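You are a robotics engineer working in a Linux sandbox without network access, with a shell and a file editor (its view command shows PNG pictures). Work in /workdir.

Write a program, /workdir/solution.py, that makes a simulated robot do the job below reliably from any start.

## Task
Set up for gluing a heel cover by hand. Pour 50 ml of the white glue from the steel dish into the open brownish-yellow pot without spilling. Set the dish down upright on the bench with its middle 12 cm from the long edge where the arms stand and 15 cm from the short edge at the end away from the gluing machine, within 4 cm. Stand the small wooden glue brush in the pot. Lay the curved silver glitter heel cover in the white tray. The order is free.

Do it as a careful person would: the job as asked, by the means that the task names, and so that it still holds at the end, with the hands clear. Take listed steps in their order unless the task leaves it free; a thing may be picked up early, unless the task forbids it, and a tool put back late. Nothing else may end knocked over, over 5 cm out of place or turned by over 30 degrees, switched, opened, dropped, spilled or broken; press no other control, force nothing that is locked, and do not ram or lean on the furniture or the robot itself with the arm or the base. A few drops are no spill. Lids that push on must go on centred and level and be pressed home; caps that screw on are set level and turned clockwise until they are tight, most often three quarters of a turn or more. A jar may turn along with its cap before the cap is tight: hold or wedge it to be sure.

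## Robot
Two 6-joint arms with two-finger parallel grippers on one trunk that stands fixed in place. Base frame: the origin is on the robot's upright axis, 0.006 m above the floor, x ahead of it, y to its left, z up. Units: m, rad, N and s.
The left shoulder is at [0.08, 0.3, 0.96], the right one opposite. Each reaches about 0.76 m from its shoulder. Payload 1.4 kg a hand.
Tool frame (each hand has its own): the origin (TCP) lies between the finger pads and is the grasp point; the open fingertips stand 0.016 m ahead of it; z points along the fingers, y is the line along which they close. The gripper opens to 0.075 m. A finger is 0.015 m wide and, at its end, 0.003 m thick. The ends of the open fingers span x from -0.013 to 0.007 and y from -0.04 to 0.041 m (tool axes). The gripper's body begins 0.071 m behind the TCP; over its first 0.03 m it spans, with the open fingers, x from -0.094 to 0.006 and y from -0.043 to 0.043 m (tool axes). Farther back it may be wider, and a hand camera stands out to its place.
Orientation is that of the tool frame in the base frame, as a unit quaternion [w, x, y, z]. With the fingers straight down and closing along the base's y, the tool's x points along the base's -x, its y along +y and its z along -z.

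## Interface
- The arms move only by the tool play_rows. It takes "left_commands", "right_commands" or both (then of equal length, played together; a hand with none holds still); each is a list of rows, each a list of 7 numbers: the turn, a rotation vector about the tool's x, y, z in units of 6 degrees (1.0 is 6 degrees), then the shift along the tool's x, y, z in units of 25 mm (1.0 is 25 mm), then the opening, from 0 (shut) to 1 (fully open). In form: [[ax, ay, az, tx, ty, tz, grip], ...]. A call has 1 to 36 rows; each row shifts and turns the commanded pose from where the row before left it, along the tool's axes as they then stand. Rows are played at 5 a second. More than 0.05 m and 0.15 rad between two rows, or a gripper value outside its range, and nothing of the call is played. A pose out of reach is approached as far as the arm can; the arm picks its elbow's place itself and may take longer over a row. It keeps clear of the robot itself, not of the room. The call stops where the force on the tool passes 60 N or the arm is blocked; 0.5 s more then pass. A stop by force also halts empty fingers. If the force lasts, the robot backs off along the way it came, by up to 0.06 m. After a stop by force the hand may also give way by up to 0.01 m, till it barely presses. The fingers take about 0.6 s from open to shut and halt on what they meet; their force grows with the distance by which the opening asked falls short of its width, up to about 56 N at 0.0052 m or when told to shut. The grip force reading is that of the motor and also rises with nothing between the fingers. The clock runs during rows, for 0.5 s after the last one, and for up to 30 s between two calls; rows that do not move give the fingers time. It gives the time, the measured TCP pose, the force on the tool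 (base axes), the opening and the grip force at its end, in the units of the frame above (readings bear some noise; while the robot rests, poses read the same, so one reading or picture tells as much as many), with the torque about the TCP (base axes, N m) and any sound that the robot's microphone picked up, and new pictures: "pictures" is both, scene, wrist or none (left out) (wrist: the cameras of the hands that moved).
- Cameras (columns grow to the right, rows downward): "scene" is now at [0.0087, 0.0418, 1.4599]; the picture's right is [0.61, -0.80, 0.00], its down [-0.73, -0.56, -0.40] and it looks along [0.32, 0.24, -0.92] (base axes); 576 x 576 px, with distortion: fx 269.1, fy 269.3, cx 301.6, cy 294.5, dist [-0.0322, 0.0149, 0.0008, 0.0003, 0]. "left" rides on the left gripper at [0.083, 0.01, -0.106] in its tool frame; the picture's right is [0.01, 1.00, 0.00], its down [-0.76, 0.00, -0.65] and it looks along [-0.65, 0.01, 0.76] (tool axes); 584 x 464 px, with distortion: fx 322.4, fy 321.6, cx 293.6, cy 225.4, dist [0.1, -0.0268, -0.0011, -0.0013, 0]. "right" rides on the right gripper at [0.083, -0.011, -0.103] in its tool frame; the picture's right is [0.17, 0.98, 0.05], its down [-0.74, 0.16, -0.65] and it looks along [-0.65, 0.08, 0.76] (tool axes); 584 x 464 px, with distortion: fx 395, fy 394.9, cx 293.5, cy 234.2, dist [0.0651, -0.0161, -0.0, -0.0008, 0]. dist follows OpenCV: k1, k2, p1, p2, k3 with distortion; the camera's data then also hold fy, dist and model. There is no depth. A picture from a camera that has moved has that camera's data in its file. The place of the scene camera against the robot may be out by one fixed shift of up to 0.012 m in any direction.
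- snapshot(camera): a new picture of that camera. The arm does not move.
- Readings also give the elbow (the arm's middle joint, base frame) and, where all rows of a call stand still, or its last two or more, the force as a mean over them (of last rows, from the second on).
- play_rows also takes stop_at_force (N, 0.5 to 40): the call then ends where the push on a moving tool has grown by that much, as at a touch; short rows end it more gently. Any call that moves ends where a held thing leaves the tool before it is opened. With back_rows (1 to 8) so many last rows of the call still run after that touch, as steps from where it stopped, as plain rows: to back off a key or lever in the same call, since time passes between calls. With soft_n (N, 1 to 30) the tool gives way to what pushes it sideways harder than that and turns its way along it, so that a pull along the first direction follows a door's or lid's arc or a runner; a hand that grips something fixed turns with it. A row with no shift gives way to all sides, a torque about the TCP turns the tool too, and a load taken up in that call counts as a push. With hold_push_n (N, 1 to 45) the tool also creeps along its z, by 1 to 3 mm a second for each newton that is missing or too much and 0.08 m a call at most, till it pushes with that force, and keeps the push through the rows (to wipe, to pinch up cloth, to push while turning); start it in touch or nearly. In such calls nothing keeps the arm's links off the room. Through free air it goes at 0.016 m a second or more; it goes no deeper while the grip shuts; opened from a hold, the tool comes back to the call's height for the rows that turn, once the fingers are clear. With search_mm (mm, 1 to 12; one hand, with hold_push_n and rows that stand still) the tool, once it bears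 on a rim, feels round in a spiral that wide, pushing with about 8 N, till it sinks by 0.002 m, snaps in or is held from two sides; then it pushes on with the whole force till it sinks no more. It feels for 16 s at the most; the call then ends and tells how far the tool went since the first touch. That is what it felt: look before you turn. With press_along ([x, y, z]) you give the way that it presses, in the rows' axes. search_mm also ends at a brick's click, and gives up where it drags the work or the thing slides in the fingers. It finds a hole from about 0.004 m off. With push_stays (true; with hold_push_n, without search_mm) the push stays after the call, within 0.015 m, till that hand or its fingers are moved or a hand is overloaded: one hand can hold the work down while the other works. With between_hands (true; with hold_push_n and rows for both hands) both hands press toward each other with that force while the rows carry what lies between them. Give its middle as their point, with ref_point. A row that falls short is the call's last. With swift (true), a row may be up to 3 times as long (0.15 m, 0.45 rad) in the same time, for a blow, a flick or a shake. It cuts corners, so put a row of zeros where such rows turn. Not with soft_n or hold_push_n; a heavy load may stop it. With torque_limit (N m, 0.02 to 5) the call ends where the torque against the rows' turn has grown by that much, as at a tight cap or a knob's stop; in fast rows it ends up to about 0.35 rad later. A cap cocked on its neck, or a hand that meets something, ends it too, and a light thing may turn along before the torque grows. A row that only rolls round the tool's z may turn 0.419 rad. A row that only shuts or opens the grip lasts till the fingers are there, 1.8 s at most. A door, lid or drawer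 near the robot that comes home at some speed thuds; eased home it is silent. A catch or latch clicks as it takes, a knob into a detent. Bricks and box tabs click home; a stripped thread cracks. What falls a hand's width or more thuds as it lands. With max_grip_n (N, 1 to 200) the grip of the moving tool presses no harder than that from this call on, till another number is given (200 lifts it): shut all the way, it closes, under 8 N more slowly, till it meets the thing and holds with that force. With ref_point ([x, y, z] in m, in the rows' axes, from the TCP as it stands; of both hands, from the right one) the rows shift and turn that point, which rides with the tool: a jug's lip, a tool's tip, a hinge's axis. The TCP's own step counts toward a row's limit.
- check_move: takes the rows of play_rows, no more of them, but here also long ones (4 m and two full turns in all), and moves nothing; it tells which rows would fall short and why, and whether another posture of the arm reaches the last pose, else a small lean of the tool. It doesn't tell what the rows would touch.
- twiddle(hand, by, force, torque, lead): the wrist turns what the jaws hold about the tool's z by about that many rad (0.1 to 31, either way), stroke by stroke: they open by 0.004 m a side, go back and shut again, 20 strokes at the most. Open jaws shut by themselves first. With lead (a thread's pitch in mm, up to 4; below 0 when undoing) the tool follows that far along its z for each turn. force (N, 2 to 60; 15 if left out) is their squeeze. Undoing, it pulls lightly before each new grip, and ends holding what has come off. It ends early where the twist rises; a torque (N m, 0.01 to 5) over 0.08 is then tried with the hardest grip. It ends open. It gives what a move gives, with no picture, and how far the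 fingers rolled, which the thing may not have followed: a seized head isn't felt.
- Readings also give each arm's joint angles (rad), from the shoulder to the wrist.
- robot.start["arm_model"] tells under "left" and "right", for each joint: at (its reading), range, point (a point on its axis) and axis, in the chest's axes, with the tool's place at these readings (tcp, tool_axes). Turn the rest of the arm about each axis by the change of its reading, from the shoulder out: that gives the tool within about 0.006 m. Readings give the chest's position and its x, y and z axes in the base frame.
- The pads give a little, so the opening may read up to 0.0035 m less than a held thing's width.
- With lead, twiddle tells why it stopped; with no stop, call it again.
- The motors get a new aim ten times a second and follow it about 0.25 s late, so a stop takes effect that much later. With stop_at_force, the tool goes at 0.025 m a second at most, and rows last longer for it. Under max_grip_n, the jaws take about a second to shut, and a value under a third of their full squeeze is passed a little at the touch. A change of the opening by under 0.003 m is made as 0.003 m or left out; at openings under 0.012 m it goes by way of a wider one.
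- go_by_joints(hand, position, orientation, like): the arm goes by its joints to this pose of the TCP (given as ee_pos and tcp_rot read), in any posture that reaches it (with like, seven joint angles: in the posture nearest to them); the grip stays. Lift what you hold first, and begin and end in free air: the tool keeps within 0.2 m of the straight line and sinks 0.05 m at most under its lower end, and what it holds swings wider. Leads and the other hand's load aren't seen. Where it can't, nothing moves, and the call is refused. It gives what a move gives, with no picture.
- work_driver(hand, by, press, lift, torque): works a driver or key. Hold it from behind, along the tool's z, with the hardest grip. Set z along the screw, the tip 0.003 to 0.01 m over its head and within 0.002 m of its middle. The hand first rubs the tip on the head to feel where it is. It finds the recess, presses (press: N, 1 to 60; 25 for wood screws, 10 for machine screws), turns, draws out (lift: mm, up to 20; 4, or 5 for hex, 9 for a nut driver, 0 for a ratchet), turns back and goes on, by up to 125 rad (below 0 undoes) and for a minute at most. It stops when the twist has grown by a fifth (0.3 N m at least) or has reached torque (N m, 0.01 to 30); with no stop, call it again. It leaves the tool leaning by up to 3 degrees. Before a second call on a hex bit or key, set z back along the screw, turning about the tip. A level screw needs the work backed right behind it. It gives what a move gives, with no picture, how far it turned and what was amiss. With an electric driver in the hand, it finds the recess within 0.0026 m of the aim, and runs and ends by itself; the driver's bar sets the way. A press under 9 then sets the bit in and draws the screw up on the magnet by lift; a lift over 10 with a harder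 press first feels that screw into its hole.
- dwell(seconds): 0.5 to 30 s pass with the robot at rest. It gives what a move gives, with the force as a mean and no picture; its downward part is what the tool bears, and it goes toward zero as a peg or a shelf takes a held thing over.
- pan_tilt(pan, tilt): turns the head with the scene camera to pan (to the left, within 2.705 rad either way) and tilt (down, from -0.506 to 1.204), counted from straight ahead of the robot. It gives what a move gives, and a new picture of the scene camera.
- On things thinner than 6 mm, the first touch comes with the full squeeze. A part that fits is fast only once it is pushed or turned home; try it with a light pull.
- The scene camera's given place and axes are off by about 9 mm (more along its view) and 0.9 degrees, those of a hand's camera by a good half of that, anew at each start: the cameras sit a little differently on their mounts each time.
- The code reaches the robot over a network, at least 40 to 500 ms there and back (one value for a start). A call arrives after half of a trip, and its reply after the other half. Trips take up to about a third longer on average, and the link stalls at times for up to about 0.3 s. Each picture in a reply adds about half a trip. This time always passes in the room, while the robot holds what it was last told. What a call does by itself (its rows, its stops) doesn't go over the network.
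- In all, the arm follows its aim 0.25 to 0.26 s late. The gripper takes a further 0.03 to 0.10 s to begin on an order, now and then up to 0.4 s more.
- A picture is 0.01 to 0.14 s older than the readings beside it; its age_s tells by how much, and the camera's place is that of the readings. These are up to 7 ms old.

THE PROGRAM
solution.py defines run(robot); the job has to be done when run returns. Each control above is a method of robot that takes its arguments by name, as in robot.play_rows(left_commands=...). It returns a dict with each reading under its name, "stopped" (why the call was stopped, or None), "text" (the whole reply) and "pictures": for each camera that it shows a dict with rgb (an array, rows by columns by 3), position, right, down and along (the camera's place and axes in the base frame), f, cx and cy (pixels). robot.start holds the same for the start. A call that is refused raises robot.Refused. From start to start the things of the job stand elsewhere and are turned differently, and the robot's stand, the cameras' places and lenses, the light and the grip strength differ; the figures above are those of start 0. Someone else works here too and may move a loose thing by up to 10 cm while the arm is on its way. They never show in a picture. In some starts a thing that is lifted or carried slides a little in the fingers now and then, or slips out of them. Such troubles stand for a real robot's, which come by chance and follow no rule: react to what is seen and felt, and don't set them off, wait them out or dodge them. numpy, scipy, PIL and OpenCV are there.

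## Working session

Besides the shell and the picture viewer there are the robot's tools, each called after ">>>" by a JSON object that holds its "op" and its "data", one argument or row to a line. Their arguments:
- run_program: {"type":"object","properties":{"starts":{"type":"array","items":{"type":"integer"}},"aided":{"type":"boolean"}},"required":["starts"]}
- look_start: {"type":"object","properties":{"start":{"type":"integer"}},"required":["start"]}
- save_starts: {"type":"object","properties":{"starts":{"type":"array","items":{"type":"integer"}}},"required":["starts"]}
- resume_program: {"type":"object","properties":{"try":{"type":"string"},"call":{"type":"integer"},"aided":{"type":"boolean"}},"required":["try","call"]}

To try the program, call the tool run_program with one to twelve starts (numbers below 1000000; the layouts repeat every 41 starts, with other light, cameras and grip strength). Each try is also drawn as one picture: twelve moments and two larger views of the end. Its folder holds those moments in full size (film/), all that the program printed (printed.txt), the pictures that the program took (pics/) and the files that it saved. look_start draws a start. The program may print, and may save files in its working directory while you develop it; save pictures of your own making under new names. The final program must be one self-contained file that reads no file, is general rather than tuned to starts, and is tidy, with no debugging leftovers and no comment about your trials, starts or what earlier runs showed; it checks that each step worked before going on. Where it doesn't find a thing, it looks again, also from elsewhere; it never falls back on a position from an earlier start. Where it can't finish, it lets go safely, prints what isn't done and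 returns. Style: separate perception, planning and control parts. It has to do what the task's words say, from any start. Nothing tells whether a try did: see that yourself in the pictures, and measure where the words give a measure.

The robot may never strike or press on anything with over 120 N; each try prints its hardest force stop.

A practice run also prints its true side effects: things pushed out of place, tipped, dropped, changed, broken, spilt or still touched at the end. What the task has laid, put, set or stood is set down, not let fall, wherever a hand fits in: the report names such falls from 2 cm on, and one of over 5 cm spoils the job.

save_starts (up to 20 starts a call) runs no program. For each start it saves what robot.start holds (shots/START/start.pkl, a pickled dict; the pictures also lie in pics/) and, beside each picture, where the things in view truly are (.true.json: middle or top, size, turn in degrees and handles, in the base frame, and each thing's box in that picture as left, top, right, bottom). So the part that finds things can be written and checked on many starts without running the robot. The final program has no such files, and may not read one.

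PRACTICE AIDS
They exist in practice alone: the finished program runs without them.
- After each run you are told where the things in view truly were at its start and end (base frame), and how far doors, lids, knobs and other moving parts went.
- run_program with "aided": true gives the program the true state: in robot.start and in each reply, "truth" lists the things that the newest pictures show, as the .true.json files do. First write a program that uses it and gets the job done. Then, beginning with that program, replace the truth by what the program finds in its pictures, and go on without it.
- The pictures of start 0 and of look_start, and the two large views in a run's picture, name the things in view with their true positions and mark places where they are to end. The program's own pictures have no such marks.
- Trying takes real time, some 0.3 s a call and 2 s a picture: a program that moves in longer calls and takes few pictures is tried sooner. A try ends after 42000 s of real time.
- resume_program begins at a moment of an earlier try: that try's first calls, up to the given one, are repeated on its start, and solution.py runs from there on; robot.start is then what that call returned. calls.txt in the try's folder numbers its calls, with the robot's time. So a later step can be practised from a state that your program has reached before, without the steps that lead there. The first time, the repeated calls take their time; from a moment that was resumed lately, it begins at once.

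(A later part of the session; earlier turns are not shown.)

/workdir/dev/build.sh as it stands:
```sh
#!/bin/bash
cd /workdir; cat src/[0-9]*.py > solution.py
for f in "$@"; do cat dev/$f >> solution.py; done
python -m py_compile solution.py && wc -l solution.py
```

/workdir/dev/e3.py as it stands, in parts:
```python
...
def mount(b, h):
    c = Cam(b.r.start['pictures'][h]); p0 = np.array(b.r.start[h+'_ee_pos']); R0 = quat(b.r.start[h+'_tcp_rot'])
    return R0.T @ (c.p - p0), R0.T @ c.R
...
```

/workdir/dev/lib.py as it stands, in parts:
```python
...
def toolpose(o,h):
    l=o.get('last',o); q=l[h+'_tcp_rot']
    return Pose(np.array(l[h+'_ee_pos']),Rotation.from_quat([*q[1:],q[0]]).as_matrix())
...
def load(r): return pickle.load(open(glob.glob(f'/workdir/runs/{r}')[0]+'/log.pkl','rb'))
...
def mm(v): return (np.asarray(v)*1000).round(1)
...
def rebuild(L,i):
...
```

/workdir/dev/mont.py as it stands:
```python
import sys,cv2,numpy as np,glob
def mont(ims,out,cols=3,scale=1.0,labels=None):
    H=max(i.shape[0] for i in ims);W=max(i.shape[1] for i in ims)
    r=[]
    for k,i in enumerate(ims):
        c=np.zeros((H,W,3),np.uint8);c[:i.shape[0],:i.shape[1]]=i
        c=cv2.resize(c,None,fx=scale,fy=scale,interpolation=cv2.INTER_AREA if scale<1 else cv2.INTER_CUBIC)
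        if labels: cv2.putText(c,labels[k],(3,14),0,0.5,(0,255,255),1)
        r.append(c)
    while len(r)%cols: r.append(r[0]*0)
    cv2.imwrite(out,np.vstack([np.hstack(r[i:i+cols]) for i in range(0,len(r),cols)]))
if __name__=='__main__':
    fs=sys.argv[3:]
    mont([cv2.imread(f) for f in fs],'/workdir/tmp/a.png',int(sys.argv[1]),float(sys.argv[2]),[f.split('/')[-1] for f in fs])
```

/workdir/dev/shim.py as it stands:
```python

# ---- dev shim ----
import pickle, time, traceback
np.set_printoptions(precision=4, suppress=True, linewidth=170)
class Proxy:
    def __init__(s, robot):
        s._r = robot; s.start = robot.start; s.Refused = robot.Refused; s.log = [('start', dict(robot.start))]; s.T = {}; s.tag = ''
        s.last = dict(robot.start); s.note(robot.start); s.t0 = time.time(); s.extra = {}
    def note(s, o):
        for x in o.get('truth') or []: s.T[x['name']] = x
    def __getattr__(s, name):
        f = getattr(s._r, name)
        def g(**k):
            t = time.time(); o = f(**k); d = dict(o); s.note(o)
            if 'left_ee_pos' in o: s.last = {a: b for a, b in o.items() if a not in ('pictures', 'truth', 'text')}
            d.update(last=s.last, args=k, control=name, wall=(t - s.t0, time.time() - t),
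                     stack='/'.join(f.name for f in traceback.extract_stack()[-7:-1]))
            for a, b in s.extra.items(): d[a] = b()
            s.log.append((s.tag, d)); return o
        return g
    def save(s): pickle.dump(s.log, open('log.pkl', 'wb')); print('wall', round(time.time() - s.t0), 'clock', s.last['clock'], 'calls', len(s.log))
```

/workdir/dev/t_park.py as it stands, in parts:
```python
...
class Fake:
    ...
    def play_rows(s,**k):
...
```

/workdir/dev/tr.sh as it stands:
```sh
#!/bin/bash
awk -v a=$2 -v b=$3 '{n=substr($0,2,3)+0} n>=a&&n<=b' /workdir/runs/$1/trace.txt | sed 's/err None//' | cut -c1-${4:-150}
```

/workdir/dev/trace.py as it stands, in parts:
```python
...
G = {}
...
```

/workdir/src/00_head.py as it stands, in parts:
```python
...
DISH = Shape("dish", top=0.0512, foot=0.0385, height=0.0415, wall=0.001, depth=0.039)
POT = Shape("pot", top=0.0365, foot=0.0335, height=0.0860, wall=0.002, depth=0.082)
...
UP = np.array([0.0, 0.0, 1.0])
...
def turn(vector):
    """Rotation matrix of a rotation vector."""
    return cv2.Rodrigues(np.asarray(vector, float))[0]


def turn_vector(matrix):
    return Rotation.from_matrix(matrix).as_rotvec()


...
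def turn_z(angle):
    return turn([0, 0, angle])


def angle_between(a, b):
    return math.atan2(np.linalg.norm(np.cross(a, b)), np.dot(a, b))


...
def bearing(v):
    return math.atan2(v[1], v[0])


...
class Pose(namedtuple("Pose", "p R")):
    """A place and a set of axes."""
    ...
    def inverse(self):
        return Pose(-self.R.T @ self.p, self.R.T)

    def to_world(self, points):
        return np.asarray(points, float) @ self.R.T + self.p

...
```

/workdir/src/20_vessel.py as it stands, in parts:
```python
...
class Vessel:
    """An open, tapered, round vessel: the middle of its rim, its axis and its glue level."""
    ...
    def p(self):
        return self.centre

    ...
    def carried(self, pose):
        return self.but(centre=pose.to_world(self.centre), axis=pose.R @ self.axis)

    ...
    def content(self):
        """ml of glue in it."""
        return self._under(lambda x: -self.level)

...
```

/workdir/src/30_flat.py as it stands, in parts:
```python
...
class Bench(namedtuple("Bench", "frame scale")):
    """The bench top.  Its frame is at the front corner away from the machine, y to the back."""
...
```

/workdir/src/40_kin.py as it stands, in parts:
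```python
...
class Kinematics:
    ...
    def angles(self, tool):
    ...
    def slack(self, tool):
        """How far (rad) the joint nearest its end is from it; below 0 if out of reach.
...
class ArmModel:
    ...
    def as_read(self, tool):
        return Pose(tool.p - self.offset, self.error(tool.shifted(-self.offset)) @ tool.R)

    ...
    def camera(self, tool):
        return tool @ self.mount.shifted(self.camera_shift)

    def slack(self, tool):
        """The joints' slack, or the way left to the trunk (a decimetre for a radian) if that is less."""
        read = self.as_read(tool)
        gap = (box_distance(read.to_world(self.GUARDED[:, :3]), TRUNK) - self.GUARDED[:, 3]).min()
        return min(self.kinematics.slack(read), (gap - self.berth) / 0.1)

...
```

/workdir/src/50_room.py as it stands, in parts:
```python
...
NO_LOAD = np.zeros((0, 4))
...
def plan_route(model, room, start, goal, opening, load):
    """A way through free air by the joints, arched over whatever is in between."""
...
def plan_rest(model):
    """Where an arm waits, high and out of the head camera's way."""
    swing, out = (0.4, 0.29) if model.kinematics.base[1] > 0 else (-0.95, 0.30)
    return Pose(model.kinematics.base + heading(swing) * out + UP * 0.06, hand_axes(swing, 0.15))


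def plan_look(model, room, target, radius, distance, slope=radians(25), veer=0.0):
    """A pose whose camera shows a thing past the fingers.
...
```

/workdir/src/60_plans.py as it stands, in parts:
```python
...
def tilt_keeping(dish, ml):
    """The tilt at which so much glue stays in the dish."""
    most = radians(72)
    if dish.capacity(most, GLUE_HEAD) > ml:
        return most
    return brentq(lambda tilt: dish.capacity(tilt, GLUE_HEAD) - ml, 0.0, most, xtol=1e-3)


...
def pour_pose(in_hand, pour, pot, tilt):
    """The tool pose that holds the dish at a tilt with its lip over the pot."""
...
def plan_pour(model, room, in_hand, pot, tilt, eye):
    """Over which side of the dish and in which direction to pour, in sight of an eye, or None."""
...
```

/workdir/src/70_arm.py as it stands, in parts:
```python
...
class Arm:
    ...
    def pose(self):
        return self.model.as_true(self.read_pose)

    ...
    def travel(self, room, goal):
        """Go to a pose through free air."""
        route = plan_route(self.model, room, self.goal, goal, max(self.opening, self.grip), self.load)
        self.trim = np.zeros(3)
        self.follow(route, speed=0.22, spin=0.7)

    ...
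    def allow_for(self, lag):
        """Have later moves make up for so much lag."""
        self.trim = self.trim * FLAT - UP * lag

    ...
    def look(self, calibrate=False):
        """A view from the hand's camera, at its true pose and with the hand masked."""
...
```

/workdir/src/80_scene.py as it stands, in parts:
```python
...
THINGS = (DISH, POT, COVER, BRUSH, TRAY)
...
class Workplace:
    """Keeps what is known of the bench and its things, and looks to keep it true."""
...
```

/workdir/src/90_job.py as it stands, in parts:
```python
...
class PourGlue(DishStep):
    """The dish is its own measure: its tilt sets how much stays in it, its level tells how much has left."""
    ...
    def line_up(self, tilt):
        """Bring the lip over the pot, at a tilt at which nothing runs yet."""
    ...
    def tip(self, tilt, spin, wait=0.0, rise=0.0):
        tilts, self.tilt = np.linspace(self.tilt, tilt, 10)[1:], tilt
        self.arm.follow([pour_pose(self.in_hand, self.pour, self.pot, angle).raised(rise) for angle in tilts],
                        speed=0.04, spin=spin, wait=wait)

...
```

View /workdir/tmp/a.png

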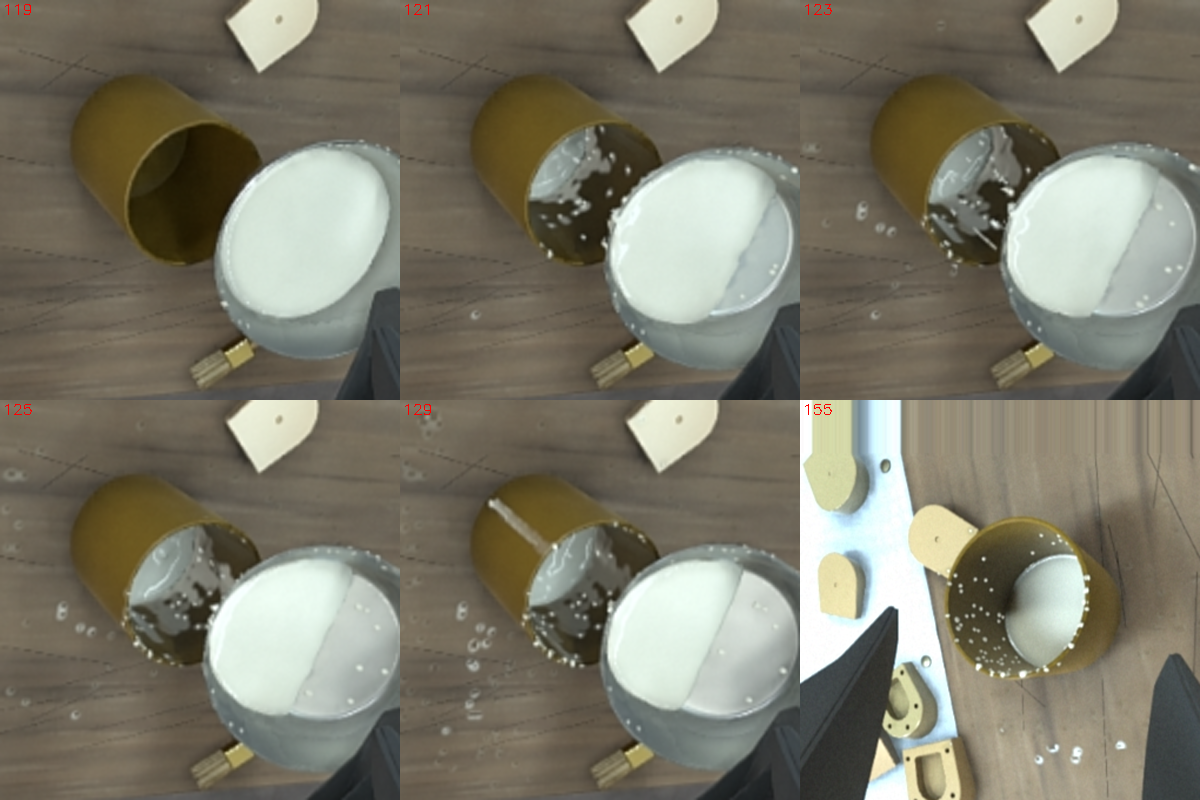

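```bash
cd /workdir/dev && cat t_park.py | head -20; cat > mkres.py <<'EOF'
# mkres.py RUN call  -> dev/state.py : embeds the state of a traced run at a look, for resume_program
from lib import *
import base64, zlib
L=load(sys.argv[1]); i=int(sys.argv[2]); s=dict(L[0][1]); s['pictures']={c:dict(p,rgb=np.zeros_like(p['rgb'])) for c,p in s['pictures'].items()}
o={k:v for k,v in L[i][1].items() if k in ('last','bench','places','tools','in_hand')}
aim={h:toolpose(s,h) for h in ('left','right')}; grip={h:.075 for h in aim}; shift={}
for _,e in L[1:i+1]:
    if e['control']=='play_rows':
        for h in aim:
            for r in e['args'].get(h+'_commands',[]): aim[h]=aim[h]@Pose(np.array(r[3:6])*.025,turn(np.array(r[:3])*radians(6))); grip[h]=r[6]*.075
    if e['control']=='go_by_joints':
        q=e['args']['orientation']; aim[e['args']['hand']]=Pose(np.array(e['args']['position']),Rotation.from_quat([*q[1:],q[0]]).as_matrix())
    if e['control']=='snapshot' and 'pose' in e:
        h=e['args']['camera']; shift[h]=(Pose(*e['tools'][h]).inverse()@Pose(*e['pose'])).p
blob=base64.b64encode(zlib.compress(pickle.dumps((s,o,{h:tuple(a) for h,a in aim.items()},grip,shift)))).decode()
open('state.py','w').write(f'''
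BLOB = "{blob}"
def restore(robot):
    import base64, zlib
    s, o, aim, grip, shift = pickle.loads(zlib.decompress(base64.b64decode(BLOB)))
    robot.start = s; robot.last = dict(o['last']); robot.log[0] = ('start', s)
    w = Workplace(robot); w.link.readings.update(o['last']); w.bench = Bench(Pose(*o['bench'][0]), o['bench'][1])
    def ves(d): return Vessel(DISH if d['shape'] == 'dish' else POT, d['scale'], d['centre'], d['axis'], d['level'])
    N = {{t.name: t for t in THINGS}}; w.places = {{N[k]: ves(p) if isinstance(p, dict) else Pose(*p) for k, p in o['places'].items()}}
    for a in (w.hand, w.other):
        T = Pose(*o['tools'][a.side]); r = a.read_pose; a.model.offset = T.p - r.p; a.aim = Pose(*aim[a.side]); a.grip = grip[a.side]
        sw = bearing(r.to_world(a.model.kinematics.wrist) - a.model.kinematics.base); a.model.droop = turn_z(-sw) @ turn_vector(r.R @ T.R.T)
        a.trim = a.aim.p - r.p
        if a.side in shift: a.model.camera_shift = shift[a.side] - a.model.mount.p; a.camera_shifts = [a.model.camera_shift] * 5
    ih = o['in_hand']
    return w, ves(ih) if isinstance(ih, dict) else ih and Pose(*ih)
''')
print(len(blob), {h:mm(aim[h].p-toolpose(L[i][1],h).p) for h in aim})
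EOF
OMP_NUM_THREADS=1 python mkres.py 027_start137 112
cat > x_side.py <<'EOF'
def job(robot):
    w, ih = restore(robot); s = G['step'] = PourGlue(w); arm = s.arm; s.in_hand = ih
    dish = w.places[DISH]; s.total = dish.content(); keep = s.total - 50
    eye, most = w.other.model.camera(w.other.pose).p, tilt_keeping(dish, keep - 5)
    s.pot, s.tilt, s.tilt_error = w.places[POT], 0.0, 0.0
    s.pour = plan_pour(arm.model, s.room(), ih, s.pot, most, eye); print(np.degrees(s.pour.bearing), eye, mm(pour_pose(ih, s.pour, s.pot, 0).p - arm.pose.p))
    s.line_up(max(tilt_keeping(dish, dish.content()) - radians(10), 0.0))
    room = w.room(w.other)
    w.other.travel(room, plan_look(w.other.model, room, s.pot.centre + UP * .005, 0.05, 0.27, slope=radians(72), veer=VEER))
    w.other.look(); print(w.other.model.camera(w.other.pose).p)
    for t in (25, 28, 30, 32, 34, 36, 38, 40, 40.2):
        arm.allow_for(s.tipping_lag); s.tip(radians(t), spin=0.06); w.other.look()
    s.tip(0.0, spin=.3, wait=2.); w.other.look()
VEER = 0.0
EOF
cat > t_y.py <<'EOF'
from lib import *
L=load('027_start137'); w=rebuild(L,119); o=L[119][1]; d=ves(o['in_hand']).carried(w.hand.pose); print('pour bearing',np.degrees(bearing(d.axis)))
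pot=w.places[POT]; room=w.room(w.other)
for veer in (-.9,-.6,-.3,0,.3,.6,.9):
    t=plan_look(w.other.model,room,pot.centre+UP*.005,.05,.27,slope=radians(72),veer=veer); e=w.other.model.camera(t).p
    print(veer,e,np.degrees(bearing(pot.p-e)).round(),np.degrees(angle_between(e-pot.p,UP)).round())
EOF
OMP_NUM_THREADS=1 python t_y.py
```

```text
from lib import *
class Fake:
    Refused=KeyError
    def __init__(s,st): s.start=st; s.st=dict(st); s.n=0
    def play_rows(s,**k):
        for h in ('left','right'):
            if h+'_commands' in k:
                P=toolpose(s.st,h)
                for r in k[h+'_commands']:
                    r=np.array(r); assert np.linalg.norm(r[:3])*ROW_TURN<.15 and np.linalg.norm(r[3:6])*ROW_SHIFT<.05,r
                    P=P@Pose(r[3:6]*ROW_SHIFT,turn(r[:3]*ROW_TURN)); s.n+=1
                s.st[h+'_ee_pos']=P.p; s.st[h+'_tcp_rot']=np.roll(Rotation.from_matrix(P.R).as_quat(),1)
        return dict(s.st,stopped=None,text='')
if __name__=='__main__':
  for s in range(40):
    r=Fake(pickle.load(open(f'../shots/{s}/start.pkl','rb'))); link=Link(r); h=Arm(link,'right'); l=Arm(link,'left'); w=Workplace(link,h,l); t0=time.time()
    try:
        w.rest(l); w.rest(h); n=r.n; T=truth(s); w.bench=b=true_bench(s)
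        for sh,nm in ((DISH,'steel glue dish'),(POT,'yellow glue pot')): w.places[sh]=Vessel(sh,b.scale,T[nm]['centre']+UP*sh.height/2)
        out=[]
9844 {'left': array([ 3.2, -0.6, -1.6]), 'right': array([ 6.4,  5.8, 18.3])}
pour bearing 129.55196094337708
-0.9 [0.5298 0.203  0.9099] -88.0 71.0
-0.6 [0.4543 0.1889 0.9099] -71.0 71.0
-0.3 [0.3864 0.1532 0.9099] -54.0 71.0
0 [0.3321 0.0989 0.9099] -36.0 71.0
0.3 [0.2962 0.0311 0.9099] -19.0 71.0
0.6 [ 0.282  -0.0443  0.9099] -2.0 71.0
0.9 [0.316  0.0743 0.9099] -30.0 71.0
```

```bash
cd /workdir && sed -i 's/^VEER = 0.0/VEER = 0.6/' dev/x_side.py && dev/build.sh shim.py trace.py state.py x_side.py && sed -n 110,116p runs/027_start137/calls.txt
```

```text
2445 solution.py
110 204.8 s play_rows
111 206.0 s play_rows
112 206.4 s snapshot
113 210.2 s play_rows
114 211.5 s play_rows
115 211.9 s snapshot
116 214.3 s play_rows
```

>>> {"op": "resume_program", "data": {
  "try": "027_start137",
  "call": 112
}}

```text
start 137: the program ran to its end; ended at 217 s after 7 calls; force stops 0; side effects: spilled 5 ml or g; glue dish is still touched; something was spilt; picture: runs/028_start137/film.png
truly, at the start (base frame, m): steel glue dish middle [0.65, -0.163, 0.771], turned -126.0 degrees; yellow glue pot middle [0.534, -0.054, 0.793], turned 53.0 degrees; bench back strip top [0.264, 0.099, 0.751], turned 142.0 degrees; glue brush middle [0.551, -0.23, 0.756], turned 178.0 degrees; long glitter heel cover middle [0.385, -0.008, 0.752], its own corners [[0.414, 0.019, 0.751], [0.383, 0.066, 0.751], [0.341, -0.067, 0.752], [0.394, -0.046, 0.751]], 100% lying open; white work tray middle [0.237, 0.119, 0.766], turned 66.0 degrees; rubber stamp middle [0.385, 0.248, 0.791], turned 161.0 degrees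; large shoe heel middle [0.481, 0.294, 0.763], turned 80.0 degrees; batch card middle [0.283, 0.316, 0.76], turned 151.0 degrees; glued block of batch cards middle [0.284, 0.31, 0.756], turned 144.0 degrees; tally sheet middle [0.357, 0.43, 0.764], its own corners [[0.464, 0.454, 0.764], [0.37, 0.54, 0.764], [0.249, 0.407, 0.764], [0.343, 0.321, 0.764]], 100% lying open; tally book middle [0.368, 0.442, 0.758], turned 138.0 degrees; small shoe heel middle [0.471, 0.149, 0.76], turned -13.0 degrees; large shoe heel middle [0.546, 0.44, 0.777], turned 118.0 degrees; medium shoe heel middle [0.579, 0.21, 0.762], turned -90.0 degrees; medium shoe heel middle [0.617, 0.35, 0.762], turned -65.0 degrees
truly, at the end (base frame, m): steel glue dish middle [0.567, -0.087, 0.875], turned -104.0 degrees; yellow glue pot middle [0.534, -0.054, 0.793], turned 53.0 degrees; bench back strip top [0.264, 0.099, 0.751], turned 142.0 degrees; glue brush middle [0.551, -0.23, 0.756], turned 178.0 degrees; long glitter heel cover middle [0.238, 0.126, 0.758], its own corners [[0.266, 0.142, 0.755], [0.242, 0.193, 0.755], [0.197, 0.076, 0.756], [0.25, 0.098, 0.757]], 100% lying open; white work tray middle [0.237, 0.119, 0.766], turned 66.0 degrees; small shoe heel middle [0.632, -0.04, 0.759], turned 9.0 degrees; medium shoe heel middle [0.732, -0.026, 0.762], turned 161.0 degrees; medium shoe heel middle [0.586, 0.069, 0.758], turned 163.0 degrees; small shoe heel middle [0.686, 0.035, 0.76], turned -62.0 degrees; large shoe heel middle [0.528, 0.093, 0.758], turned 145.0 degrees; medium shoe heel middle [0.594, 0.12, 0.762], turned -19.0 degrees; scorched heel middle [0.855, -0.106, 0.764], turned 28.0 degrees; large shoe heel middle [0.657, 0.154, 0.777], turned 123.0 degrees; small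 shoe heel middle [0.471, 0.149, 0.76], turned -13.0 degrees; green scrap tray middle [0.872, -0.128, 0.77], turned 128.0 degrees
135.0 [0.4635 0.1886 1.1839] [  0.8   0.6 -19.4]
Traceback (most recent call last):
  File "solution.py", line 2413, in run
    try: job(r); r.tag = 'extra'; extra(G['w'])
         ~~~^^^
  File "solution.py", line 2440, in job
    w.other.travel(room, plan_look(w.other.model, room, s.pot.centre + UP * .005, 0.05, 0.27, slope=radians(72), veer=VEER))
    ~~~~~~~~~~~~~~^^^^^^^^^^^^^^^^^^^^^^^^^^^^^^^^^^^^^^^^^^^^^^^^^^^^^^^^^^^^^^^^^^^^^^^^^^^^^^^^^^^^^^^^^^^^^^^^^^^^^^^^^^
  File "solution.py", line 1598, in travel
    route = plan_route(self.model, room, self.goal, goal, max(self.opening, self.grip), self.load)
  File "solution.py", line 1100, in plan_route
    raise Trouble("no clear way for the arm")
<run_path>.Trouble: no clear way for the arm
wall 235 clock 216.6 calls 8
```

```bash
cd /workdir/dev && cat > v_seq.py <<'EOF'
from lib import *
L=load(sys.argv[1]); ims=[]
for i in map(int,sys.argv[2:]):
    im=next(iter(L[i][1]['pictures'].values()))['rgb'][...,::-1].copy(); cv2.putText(im,str(i),(2,14),0,.5,(0,0,255),1); ims.append(im)
while len(ims)%2: ims.append(ims[0]*0)
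cv2.imwrite('/workdir/tmp/a.png',np.vstack([np.hstack(ims[k:k+2]) for k in range(0,len(ims),2)]))
EOF
OMP_NUM_THREADS=1 python v_seq.py 027_start137 79 94 106 108
cat > t_y.py <<'EOF'
from lib import *
L=load('027_start137')
for i in range(94,109):
    o=L[i][1]; l=o['last']; print(i,o['control'],l['clock'],mm(l['right_ee_pos']),l['right_ft_force'],mm(l['right_grip_width']),l['right_finger_force'],o.get('sound',''))
EOF
OMP_NUM_THREADS=1 python t_y.py
```

```text
94 snapshot 179.9 [ 630.5 -215.   811.1] [-10.6, -2.0, 1.1] 27.8 0.0 
95 play_rows 182.6 [ 640.3 -206.5  782.9] [-5.5, -1.1, 2.0] 27.8 0.0 
96 play_rows 183.9 [ 642.4 -206.5  782.2] [-5.9, -0.8, 1.5] 27.8 0.0 
97 play_rows 185.1 [ 643.4 -206.3  782.4] [-6.3, -0.5, 1.1] 21.0 0.0 
98 play_rows 186.4 [ 644.1 -206.4  783.2] [-4.3, -1.1, 1.5] 13.9 0.0 
99 play_rows 187.7 [ 645.7 -206.   784.3] [-2.4, -0.8, 1.2] 7.8 0.0 
100 play_rows 188.7 [ 644.4 -206.4  783. ] [-8.2, -1.6, 1.9] 4.5 52.0 
101 play_rows 189.7 [ 644.4 -206.2  783.3] [-5.0, -0.2, 1.8] 4.5 52.0 
102 play_rows 191.7 [ 636.7 -207.2  785.6] [4.2, 0.0, -5.4] 4.5 51.6 
103 play_rows 193.1 [ 634.1 -208.9  794.4] [7.4, 1.8, -5.4] 4.5 51.6 
104 play_rows 194.6 [ 643.5 -207.4  812.3] [-7.9, -0.9, -3.3] 4.5 51.6 
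105 play_rows 195.8 [ 643.7 -207.4  812.3] [5.8, 0.4, -2.2] 4.5 52.1 
106 snapshot 195.8 [ 643.7 -207.4  812.3] [5.8, 0.4, -2.2] 4.5 52.1 
107 play_rows 199.5 [ 643.9 -209.7  899.9] [2.9, -0.1, -3.3] 4.5 51.9 
108 snapshot 199.5 [ 643.9 -209.7  899.9] [2.9, -0.1, -3.3] 4.5 51.9 
```

View /workdir/tmp/a.png

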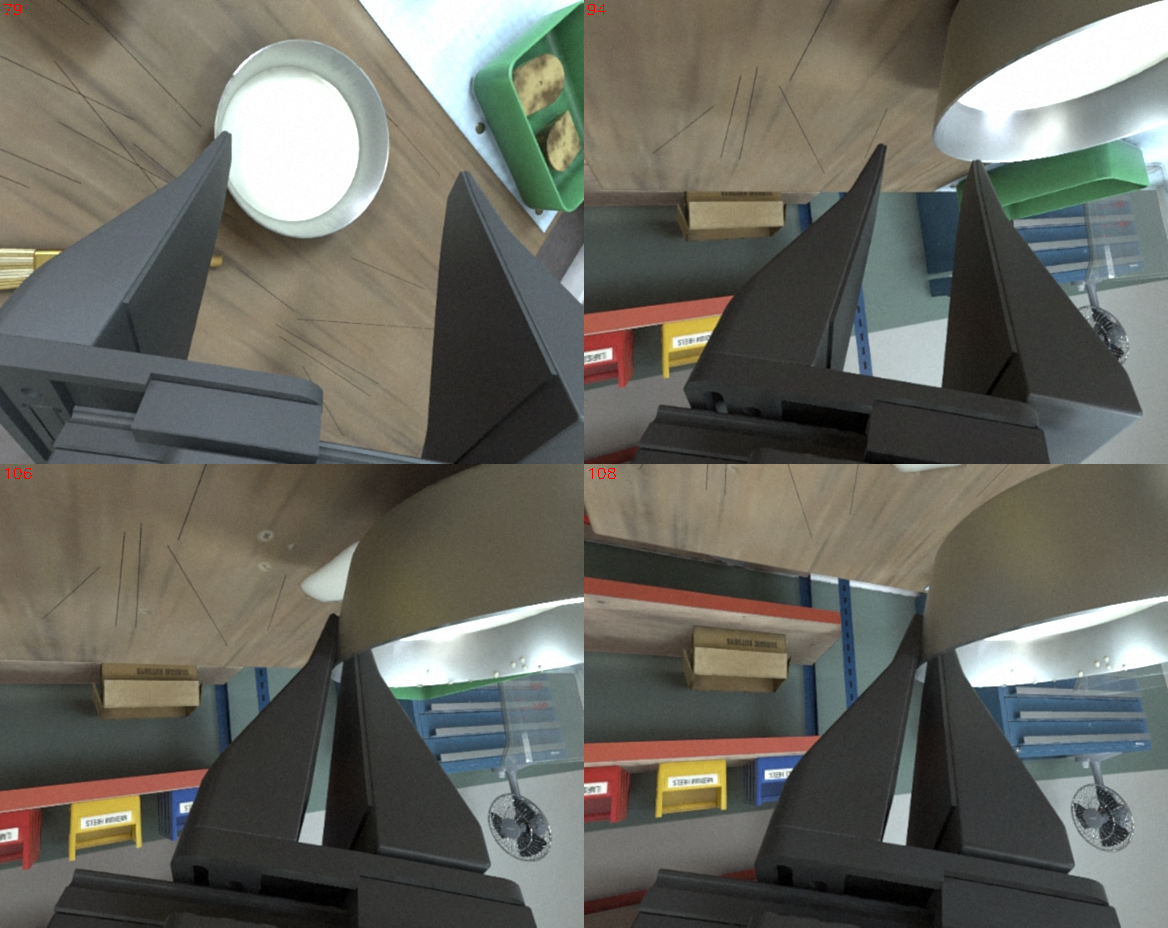

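```bash
cd /workdir && cat > solution.py <<'EOF'
def run(robot):
    robot.snapshot(camera="right")
    robot.snapshot(camera="left")
    robot.dwell(seconds=1.5)
    robot.snapshot(camera="right")
    robot.snapshot(camera="left")
EOF
```

```text
(no output)
```

>>> {"op": "resume_program", "data": {
  "try": "027_start137",
  "call": 100
}}

```text
start 137: the program ran to its end; ended at 193 s after 5 calls; force stops 0; side effects: spilled 5 ml or g; glue dish is still touched; something was spilt; picture: runs/029_start137/film.png
truly, at the start (base frame, m): steel glue dish middle [0.65, -0.163, 0.771], turned -126.0 degrees; yellow glue pot middle [0.534, -0.054, 0.793], turned 53.0 degrees; bench back strip top [0.264, 0.099, 0.751], turned 142.0 degrees; glue brush middle [0.551, -0.23, 0.756], turned 178.0 degrees; long glitter heel cover middle [0.385, -0.008, 0.752], its own corners [[0.414, 0.019, 0.751], [0.383, 0.066, 0.751], [0.341, -0.067, 0.752], [0.394, -0.046, 0.751]], 100% lying open; white work tray middle [0.237, 0.119, 0.766], turned 66.0 degrees; rubber stamp middle [0.385, 0.248, 0.791], turned 161.0 degrees; large shoe heel middle [0.481, 0.294, 0.763], turned 80.0 degrees; batch card middle [0.283, 0.316, 0.76], turned 151.0 degrees; glued block of batch cards middle [0.284, 0.31, 0.756], turned 144.0 degrees; tally sheet middle [0.357, 0.43, 0.764], its own corners [[0.464, 0.454, 0.764], [0.37, 0.54, 0.764], [0.249, 0.407, 0.764], [0.343, 0.321, 0.764]], 100% lying open; tally book middle [0.368, 0.442, 0.758], turned 138.0 degrees; small shoe heel middle [0.471, 0.149, 0.76], turned -13.0 degrees; large shoe heel middle [0.546, 0.44, 0.777], turned 118.0 degrees; medium shoe heel middle [0.579, 0.21, 0.762], turned -90.0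 degrees; medium shoe heel middle [0.617, 0.35, 0.762], turned -65.0 degrees
truly, at the end (base frame, m): steel glue dish middle [0.656, -0.163, 0.773], turned -134.0 degrees; yellow glue pot middle [0.534, -0.054, 0.793], turned 53.0 degrees; bench back strip top [0.264, 0.099, 0.751], turned 142.0 degrees; glue brush middle [0.551, -0.23, 0.756], turned 178.0 degrees; long glitter heel cover middle [0.238, 0.126, 0.758], its own corners [[0.266, 0.142, 0.755], [0.242, 0.193, 0.755], [0.197, 0.076, 0.756], [0.25, 0.098, 0.757]], 100% lying open; white work tray middle [0.237, 0.119, 0.766], turned 66.0 degrees; small shoe heel middle [0.632, -0.04, 0.759], turned 9.0 degrees; medium shoe heel middle [0.732, -0.026, 0.762], turned 161.0 degrees; scorched heel middle [0.855, -0.106, 0.764], turned 28.0 degrees; green scrap tray middle [0.872, -0.128, 0.77], turned 128.0 degrees; small shoe heel middle [0.686, 0.035, 0.76], turned -62.0 degrees; scorched heel middle [0.889, -0.15, 0.764], turned -142.0 degrees; medium shoe heel middle [0.586, 0.069, 0.758], turned 163.0 degrees; large shoe heel middle [0.528, 0.093, 0.758], turned 145.0 degrees; medium shoe heel middle [0.594, 0.12, 0.762], turned -19.0 degrees; small shoe heel middle [0.471, 0.149, 0.76], turned -13.0 degrees
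```

>>> {"op": "resume_program", "data": {
  "try": "027_start137",
  "call": 99
}}

```text
start 137: the program ran to its end; ended at 192 s after 5 calls; force stops 0; side effects: the hand isn't clear of glue dish; picture: runs/030_start137/film.png
truly, at the start (base frame, m): steel glue dish middle [0.65, -0.163, 0.771], turned -126.0 degrees; yellow glue pot middle [0.534, -0.054, 0.793], turned 53.0 degrees; bench back strip top [0.264, 0.099, 0.751], turned 142.0 degrees; glue brush middle [0.551, -0.23, 0.756], turned 178.0 degrees; long glitter heel cover middle [0.385, -0.008, 0.752], its own corners [[0.414, 0.019, 0.751], [0.383, 0.066, 0.751], [0.341, -0.067, 0.752], [0.394, -0.046, 0.751]], 100% lying open; white work tray middle [0.237, 0.119, 0.766], turned 66.0 degrees; rubber stamp middle [0.385, 0.248, 0.791], turned 161.0 degrees; large shoe heel middle [0.481, 0.294, 0.763], turned 80.0 degrees; batch card middle [0.283, 0.316, 0.76], turned 151.0 degrees; glued block of batch cards middle [0.284, 0.31, 0.756], turned 144.0 degrees; tally sheet middle [0.357, 0.43, 0.764], its own corners [[0.464, 0.454, 0.764], [0.37, 0.54, 0.764], [0.249, 0.407, 0.764], [0.343, 0.321, 0.764]], 100% lying open; tally book middle [0.368, 0.442, 0.758], turned 138.0 degrees; small shoe heel middle [0.471, 0.149, 0.76], turned -13.0 degrees; large shoe heel middle [0.546, 0.44, 0.777], turned 118.0 degrees; medium shoe heel middle [0.579, 0.21, 0.762], turned -90.0 degrees; medium shoe heel middle [0.617, 0.35, 0.762], turned -65.0 degrees
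truly, at the end (base frame, m): steel glue dish middle [0.65, -0.163, 0.771], turned -126.0 degrees; yellow glue pot middle [0.534, -0.054, 0.793], turned 53.0 degrees; bench back strip top [0.264, 0.099, 0.751], turned 142.0 degrees; glue brush middle [0.551, -0.23, 0.756], turned 178.0 degrees; long glitter heel cover middle [0.238, 0.126, 0.758], its own corners [[0.266, 0.142, 0.755], [0.242, 0.193, 0.755], [0.197, 0.076, 0.756], [0.25, 0.098, 0.757]], 100% lying open; white work tray middle [0.237, 0.119, 0.766], turned 66.0 degrees; small shoe heel middle [0.632, -0.04, 0.759], turned 9.0 degrees; medium shoe heel middle [0.732, -0.026, 0.762], turned 161.0 degrees; scorched heel middle [0.855, -0.106, 0.764], turned 28.0 degrees; green scrap tray middle [0.872, -0.128, 0.77], turned 128.0 degrees; small shoe heel middle [0.686, 0.035, 0.76], turned -62.0 degrees; scorched heel middle [0.889, -0.15, 0.764], turned -142.0 degrees; medium shoe heel middle [0.586, 0.069, 0.758], turned 163.0 degrees; large shoe heel middle [0.528, 0.093, 0.758], turned 145.0 degrees; medium shoe heel middle [0.594, 0.12, 0.762], turned -19.0 degrees; small shoe heel middle [0.471, 0.149, 0.76], turned -13.0 degrees
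```

```bash
cd /workdir && cat > dev/x_close.py <<'EOF'
import numpy as np
from scipy.spatial.transform import Rotation
def run(robot):
    def go(rows, **k):
        o = robot.play_rows(right_commands=rows, **k)
        print(k, round(rows[-1][6] * 75, 1), o['clock'], o['right_grip_width'], o['right_finger_force'], o['right_ee_pos'], o['stopped']); return o
    def g(mm, n=1, **k): return go([[0] * 6 + [mm / 75]] * n, **k)
    o = variant(g)
    robot.snapshot(camera="right")
    R = Rotation.from_quat(np.roll(o['right_tcp_rot'], -1)).as_matrix()
    go([[0, 0, 0, *(R.T @ [0, 0, .2]), 0]] * 9)
    robot.snapshot(camera="right"); robot.snapshot(camera="left")
EOF
cp dev/x_close.py solution.py; cat >> solution.py <<'EOF'
def variant(g):
    for n in (1, 1, 2, 4, 7, 15, 200): o = g(0, max_grip_n=n)
    return o
EOF
```

```text
(no output)
```

>>> {"op": "resume_program", "data": {
  "try": "027_start137",
  "call": 99
}}

```text
start 137: the program ran to its end; ended at 201 s after 11 calls; force stops 0; side effects: glue dish is still touched; something was spilt; picture: runs/031_start137/film.png
truly, at the start (base frame, m): steel glue dish middle [0.65, -0.163, 0.771], turned -126.0 degrees; yellow glue pot middle [0.534, -0.054, 0.793], turned 53.0 degrees; bench back strip top [0.264, 0.099, 0.751], turned 142.0 degrees; glue brush middle [0.551, -0.23, 0.756], turned 178.0 degrees; long glitter heel cover middle [0.385, -0.008, 0.752], its own corners [[0.414, 0.019, 0.751], [0.383, 0.066, 0.751], [0.341, -0.067, 0.752], [0.394, -0.046, 0.751]], 100% lying open; white work tray middle [0.237, 0.119, 0.766], turned 66.0 degrees; rubber stamp middle [0.385, 0.248, 0.791], turned 161.0 degrees; large shoe heel middle [0.481, 0.294, 0.763], turned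 80.0 degrees; batch card middle [0.283, 0.316, 0.76], turned 151.0 degrees; glued block of batch cards middle [0.284, 0.31, 0.756], turned 144.0 degrees; tally sheet middle [0.357, 0.43, 0.764], its own corners [[0.464, 0.454, 0.764], [0.37, 0.54, 0.764], [0.249, 0.407, 0.764], [0.343, 0.321, 0.764]], 100% lying open; tally book middle [0.368, 0.442, 0.758], turned 138.0 degrees; small shoe heel middle [0.471, 0.149, 0.76], turned -13.0 degrees; large shoe heel middle [0.546, 0.44, 0.777], turned 118.0 degrees; medium shoe heel middle [0.579, 0.21, 0.762], turned -90.0 degrees; medium shoe heel middle [0.617, 0.35, 0.762], turned -65.0 degrees
truly, at the end (base frame, m): steel glue dish middle [0.64, -0.166, 0.782], turned -134.0 degrees; yellow glue pot middle [0.534, -0.054, 0.793], turned 53.0 degrees; bench back strip top [0.264, 0.099, 0.751], turned 142.0 degrees; glue brush middle [0.551, -0.23, 0.756], turned 178.0 degrees; long glitter heel cover middle [0.238, 0.126, 0.758], its own corners [[0.266, 0.142, 0.755], [0.242, 0.193, 0.755], [0.197, 0.076, 0.756], [0.25, 0.098, 0.757]], 100% lying open; white work tray middle [0.237, 0.119, 0.766], turned 66.0 degrees; small shoe heel middle [0.632, -0.04, 0.759], turned 9.0 degrees; medium shoe heel middle [0.732, -0.026, 0.762], turned 161.0 degrees; scorched heel middle [0.855, -0.106, 0.764], turned 28.0 degrees; small shoe heel middle [0.686, 0.035, 0.76], turned -62.0 degrees; green scrap tray middle [0.872, -0.128, 0.77], turned 128.0 degrees; scorched heel middle [0.889, -0.15, 0.764], turned -142.0 degrees; medium shoe heel middle [0.586, 0.069, 0.758], turned 163.0 degrees; large shoe heel middle [0.528, 0.093, 0.758], turned 145.0 degrees; medium shoe heel middle [0.594, 0.12, 0.762], turned -19.0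 degrees; small shoe heel middle [0.471, 0.149, 0.76], turned -13.0 degrees
{'max_grip_n': 1} 0.0 189.3 0.0051 5.0 [0.6447, -0.205, 0.7836] None
{'max_grip_n': 1} 0.0 190.4 0.0051 5.3 [0.6454, -0.2062, 0.7837] None
{'max_grip_n': 2} 0.0 191.4 0.0051 5.0 [0.6454, -0.2062, 0.7837] None
{'max_grip_n': 4} 0.0 192.5 0.0051 4.7 [0.6454, -0.2062, 0.7837] None
{'max_grip_n': 7} 0.0 193.6 0.0051 5.3 [0.6454, -0.2062, 0.7837] None
{'max_grip_n': 15} 0.0 195.1 0.005 14.1 [0.6453, -0.2059, 0.7836] None
{'max_grip_n': 200} 0.0 196.8 0.0045 51.8 [0.6451, -0.2062, 0.7835] None
{} 0 199.9 0.0045 51.8 [0.6308, -0.2085, 0.7964] None
```

```bash
cd /workdir && cp dev/x_close.py solution.py; cat >> solution.py <<'EOF'
def variant(g):
    for n in (7, 6.5, 6, 5.5, 5, 4.5, 4, 3, 0): o = g(n)
    return o
EOF
ls runs/031_start137/pics
```

```text
135_right.json
135_right.png
137_right.json
137_right.png
138_left.json
138_left.png
```

>>> {"op": "resume_program", "data": {
  "try": "027_start137",
  "call": 99
}}

```text
start 137: the program ran to its end; ended at 208 s after 13 calls; force stops 0; side effects: glue dish is still touched; picture: runs/032_start137/film.png
truly, at the start (base frame, m): steel glue dish middle [0.65, -0.163, 0.771], turned -126.0 degrees; yellow glue pot middle [0.534, -0.054, 0.793], turned 53.0 degrees; bench back strip top [0.264, 0.099, 0.751], turned 142.0 degrees; glue brush middle [0.551, -0.23, 0.756], turned 178.0 degrees; long glitter heel cover middle [0.385, -0.008, 0.752], its own corners [[0.414, 0.019, 0.751], [0.383, 0.066, 0.751], [0.341, -0.067, 0.752], [0.394, -0.046, 0.751]], 100% lying open; white work tray middle [0.237, 0.119, 0.766], turned 66.0 degrees; rubber stamp middle [0.385, 0.248, 0.791], turned 161.0 degrees; large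 shoe heel middle [0.481, 0.294, 0.763], turned 80.0 degrees; batch card middle [0.283, 0.316, 0.76], turned 151.0 degrees; glued block of batch cards middle [0.284, 0.31, 0.756], turned 144.0 degrees; tally sheet middle [0.357, 0.43, 0.764], its own corners [[0.464, 0.454, 0.764], [0.37, 0.54, 0.764], [0.249, 0.407, 0.764], [0.343, 0.321, 0.764]], 100% lying open; tally book middle [0.368, 0.442, 0.758], turned 138.0 degrees; small shoe heel middle [0.471, 0.149, 0.76], turned -13.0 degrees; large shoe heel middle [0.546, 0.44, 0.777], turned 118.0 degrees; medium shoe heel middle [0.579, 0.21, 0.762], turned -90.0 degrees; medium shoe heel middle [0.617, 0.35, 0.762], turned -65.0 degrees
truly, at the end (base frame, m): steel glue dish middle [0.64, -0.166, 0.782], turned -134.0 degrees; yellow glue pot middle [0.534, -0.054, 0.793], turned 53.0 degrees; bench back strip top [0.264, 0.099, 0.751], turned 142.0 degrees; glue brush middle [0.551, -0.23, 0.756], turned 178.0 degrees; long glitter heel cover middle [0.238, 0.126, 0.758], its own corners [[0.266, 0.142, 0.755], [0.242, 0.193, 0.755], [0.197, 0.076, 0.756], [0.25, 0.098, 0.757]], 100% lying open; white work tray middle [0.237, 0.119, 0.766], turned 66.0 degrees; small shoe heel middle [0.632, -0.04, 0.759], turned 9.0 degrees; medium shoe heel middle [0.732, -0.026, 0.762], turned 161.0 degrees; scorched heel middle [0.855, -0.106, 0.764], turned 28.0 degrees; small shoe heel middle [0.686, 0.035, 0.76], turned -62.0 degrees; green scrap tray middle [0.872, -0.128, 0.77], turned 128.0 degrees; scorched heel middle [0.889, -0.15, 0.764], turned -142.0 degrees; medium shoe heel middle [0.586, 0.069, 0.758], turned 163.0 degrees; large shoe heel middle [0.528, 0.093, 0.758], turned 145.0 degrees; medium shoe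 heel middle [0.594, 0.12, 0.762], turned -19.0 degrees; small shoe heel middle [0.471, 0.149, 0.76], turned -13.0 degrees
{} 7.0 188.7 0.0078 0.0 [0.6454, -0.2062, 0.7842] None
{} 6.5 189.7 0.0078 0.0 [0.6454, -0.2061, 0.7842] None
{} 6.0 191.4 0.0058 0.7 [0.6453, -0.206, 0.784] None
{} 5.5 197.2 0.0058 0.5 [0.6453, -0.206, 0.784] None
{} 5.0 199.0 0.0053 0.9 [0.645, -0.2063, 0.7837] None
{} 4.5 200.2 0.0045 51.0 [0.6448, -0.2067, 0.7836] None
{} 4.0 201.3 0.0045 50.7 [0.6448, -0.2067, 0.7836] None
{} 3.0 202.8 0.005 12.7 [0.6449, -0.2067, 0.7836] None
{} 0.0 204.2 0.0045 52.7 [0.6449, -0.2065, 0.7836] None
{} 0 207.3 0.0045 51.9 [0.6301, -0.2091, 0.7962] None
```

```bash
cd /workdir && cat > dev/v_pics.py <<'EOF'
import sys,glob,cv2,numpy as np
ims=[]
for r in sys.argv[1:]:
    f=sorted(glob.glob(f'/workdir/runs/{r}*/pics/*_right.png'))[-1]; im=cv2.imread(f)[:260,200:]; im=cv2.resize(im,None,fx=1.3,fy=1.3); cv2.putText(im,r,(2,14),0,.5,(0,0,255),1); ims.append(im)
while len(ims)%2: ims.append(ims[0]*0)
cv2.imwrite('/workdir/tmp/a.png',np.vstack([np.hstack(ims[k:k+2]) for k in range(0,len(ims),2)]))
EOF
python dev/v_pics.py 031 032
```

```text
(no output)
```

View /workdir/tmp/a.png

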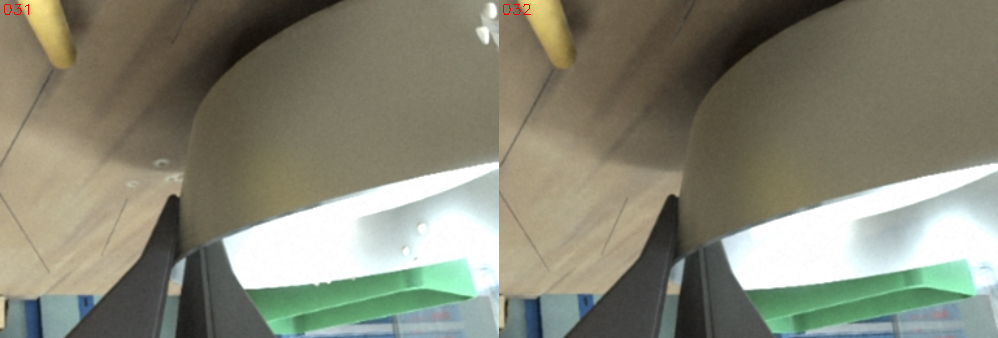

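```bash
cd /workdir && for r in runs/02[2-7]*/trace.txt; do grep -m1 ' hold ' $r | sed 's/.*hold \([0-9.]*\).* g \([0-9.]*\).*/\1:\2/'; done | tr '\n' ' '; echo; dev/tr.sh 027_start101 100 120 170; cd dev; cat > t_y.py <<'EOF'
from lib import *
L=load('027_start101'); w=rebuild(L,113); a=w.hand; m=a.model; k=m.kinematics
print(np.degrees(m.droop), m.offset); print(k.low,k.high)
route=plan_route(m,w.room(a),a.goal,plan_rest(m),.075,NO_LOAD)
for p in [a.goal]+route: print(k.angles(m.as_read(p)), round(k.slack(m.as_read(p)),3), round(m.slack(p),3))
EOF
OMP_NUM_THREADS=1 python t_y.py
```

```text
17.8:4.0 23.5:4.3 24.6:3.6 22.2:4.9 16.4:4.9 20.5:4.7 17.0:4.4 22.2:4.0 23.0:4.4 22.0:3.6 22.6:4.6 20.6:3.3 22.2:4.4 15.1:3.1 24.7:3.6 16.9:3.2 19.7:3.0 18.9:3.5 22.6:4.8 25.4:4.5 19.9:3.0 19.6:3.7 19.8:4.6 22.2:3.5 18.0:4.1 16.4:2.6 18.1:4.4 23.4:3.4 17.4:3.2 20.4:3.7 20.9:3.4 18.9:3.9 22.5:4.8 24.4:4.8 31.2:4.3 18.6:4.0 24.8:3.9 20.2:4.5 23.0:3.8 30.8:5.5 
[101  171.1] touch_down True right lag [-0.1  0.4  4.5] z 25.0 Fz 1.7 M -0.02 g 2.6 20.8
[106  177.2] set_grip None right lag [-0.4 -0.2  0.4] z 26.9 Fz 0.0 M -0.03 g 64.5 0.0
[109  181.1] note tray [0.336 0.026 0.731] d 0.33 yaw -14  0.98/0.86 0.98/0.86  
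[109  181.1] cover share 0.36
[109  181.1] ===== pouring 50 ml of glue into the pot
[111  185.0] note dish [ 0.667 -0.31   0.733] d 0.22 sup 0.93 lev 23.9 ml 76.8 shore 0.66  [-3.8  5.3]
[113  188.3] note pot [ 0.56  -0.137  0.76 ] d 0.23 sup 0.86  [-2.4  5.8]
[113  188.3] !! follow Trouble a move is out of the right arm's reach
[113  188.3] RECOVER Trouble("a move is out of the right arm's reach")
[113  188.3] ===== pouring 50 ml of glue into the pot
[115  195.4] note dish [ 0.662 -0.299  0.718] d 0.23 sup 0.99 lev 24.4 ml 74.0 shore 0.98  [-4.1  2.4]
[117  202.9] note pot [ 0.56  -0.134  0.759] d 0.24 sup 0.86  [-3.   5.9]
[117  202.9] !! follow Trouble a move is out of the right arm's reach
[117  202.9] RECOVER Trouble("a move is out of the right arm's reach")
[117  202.9] ===== pouring 50 ml of glue into the pot
[119  210.0] note dish [ 0.663 -0.299  0.719] d 0.22 sup 1.00 lev 24.3 ml 74.5 shore 0.99  [-4.2  2.3]
[-3.8461  5.2851 -0.    ] [ 0.      0.     -0.0195]
[-2.5829 -1.5357  0.2    -1.2958 -1.5359 -2.0592] [3.0196 2.0597 2.8139 1.7759 1.5358 2.0598]
[ 0.6288  0.9635  0.532   1.5815  0.4894 -0.8575] 0.156 0.156
[ 0.5639  0.9361  0.549   1.5934  0.4701 -0.821 ] 0.167 0.167
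[ 0.4995  0.9067  0.5706  1.6017  0.4525 -0.7841] 0.174 0.174
[ 0.4352  0.8772  0.5921  1.61    0.4349 -0.7473] 0.166 0.166
[ 0.3708  0.8478  0.6137  1.6183  0.4173 -0.7104] 0.158 0.158
[ 0.3064  0.8184  0.6352  1.6266  0.3997 -0.6736] 0.149 0.149
[ 0.242   0.7889  0.6568  1.6349  0.3821 -0.6367] 0.141 0.141
[ 0.1776  0.7595  0.6784  1.6431  0.3645 -0.5999] 0.133 0.133
[ 0.1132  0.7301  0.6999  1.6514  0.347  -0.5631] 0.125 0.125
[ 0.0488  0.7006  0.7215  1.6597  0.3294 -0.5262] 0.116 0.116
[-0.0156  0.6712  0.7431  1.668   0.3118 -0.4894] 0.108 0.108
[-0.08    0.6417  0.7646  1.6762  0.2942 -0.4526] 0.1 0.1
[-0.1444  0.6123  0.7862  1.6845  0.2766 -0.4157] 0.091 0.091
[-0.2088  0.5829  0.8078  1.6928  0.259  -0.3789] 0.083 0.083
[-0.2732  0.5534  0.8294  1.701   0.2414 -0.3421] 0.075 0.075
[-0.3376  0.524   0.851   1.7093  0.2238 -0.3052] 0.067 0.067
[-0.402   0.4946  0.8726  1.7176  0.2062 -0.2684] 0.058 0.058
[-0.4664  0.4651  0.8942  1.7258  0.1886 -0.2316] 0.05 0.05
[-0.5308  0.4357  0.9158  1.7341  0.171  -0.1948] 0.042 0.042
[-0.5952  0.4063  0.9374  1.7423  0.1534 -0.1579] 0.034 0.034
[-0.6597  0.3768  0.959   1.7506  0.1358 -0.1211] 0.025 0.025
[-0.7241  0.3474  0.9806  1.7588  0.1182 -0.0843] 0.017 0.017
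[-0.7885  0.318   1.0023  1.7671  0.1005 -0.0475] 0.009 0.009
[-0.853   0.2885  1.0239  1.7753  0.0829 -0.0107] 0.001 0.001
[-0.9157  0.2568  1.0483  1.7808  0.0687  0.0274] -0.005 -0.005
```

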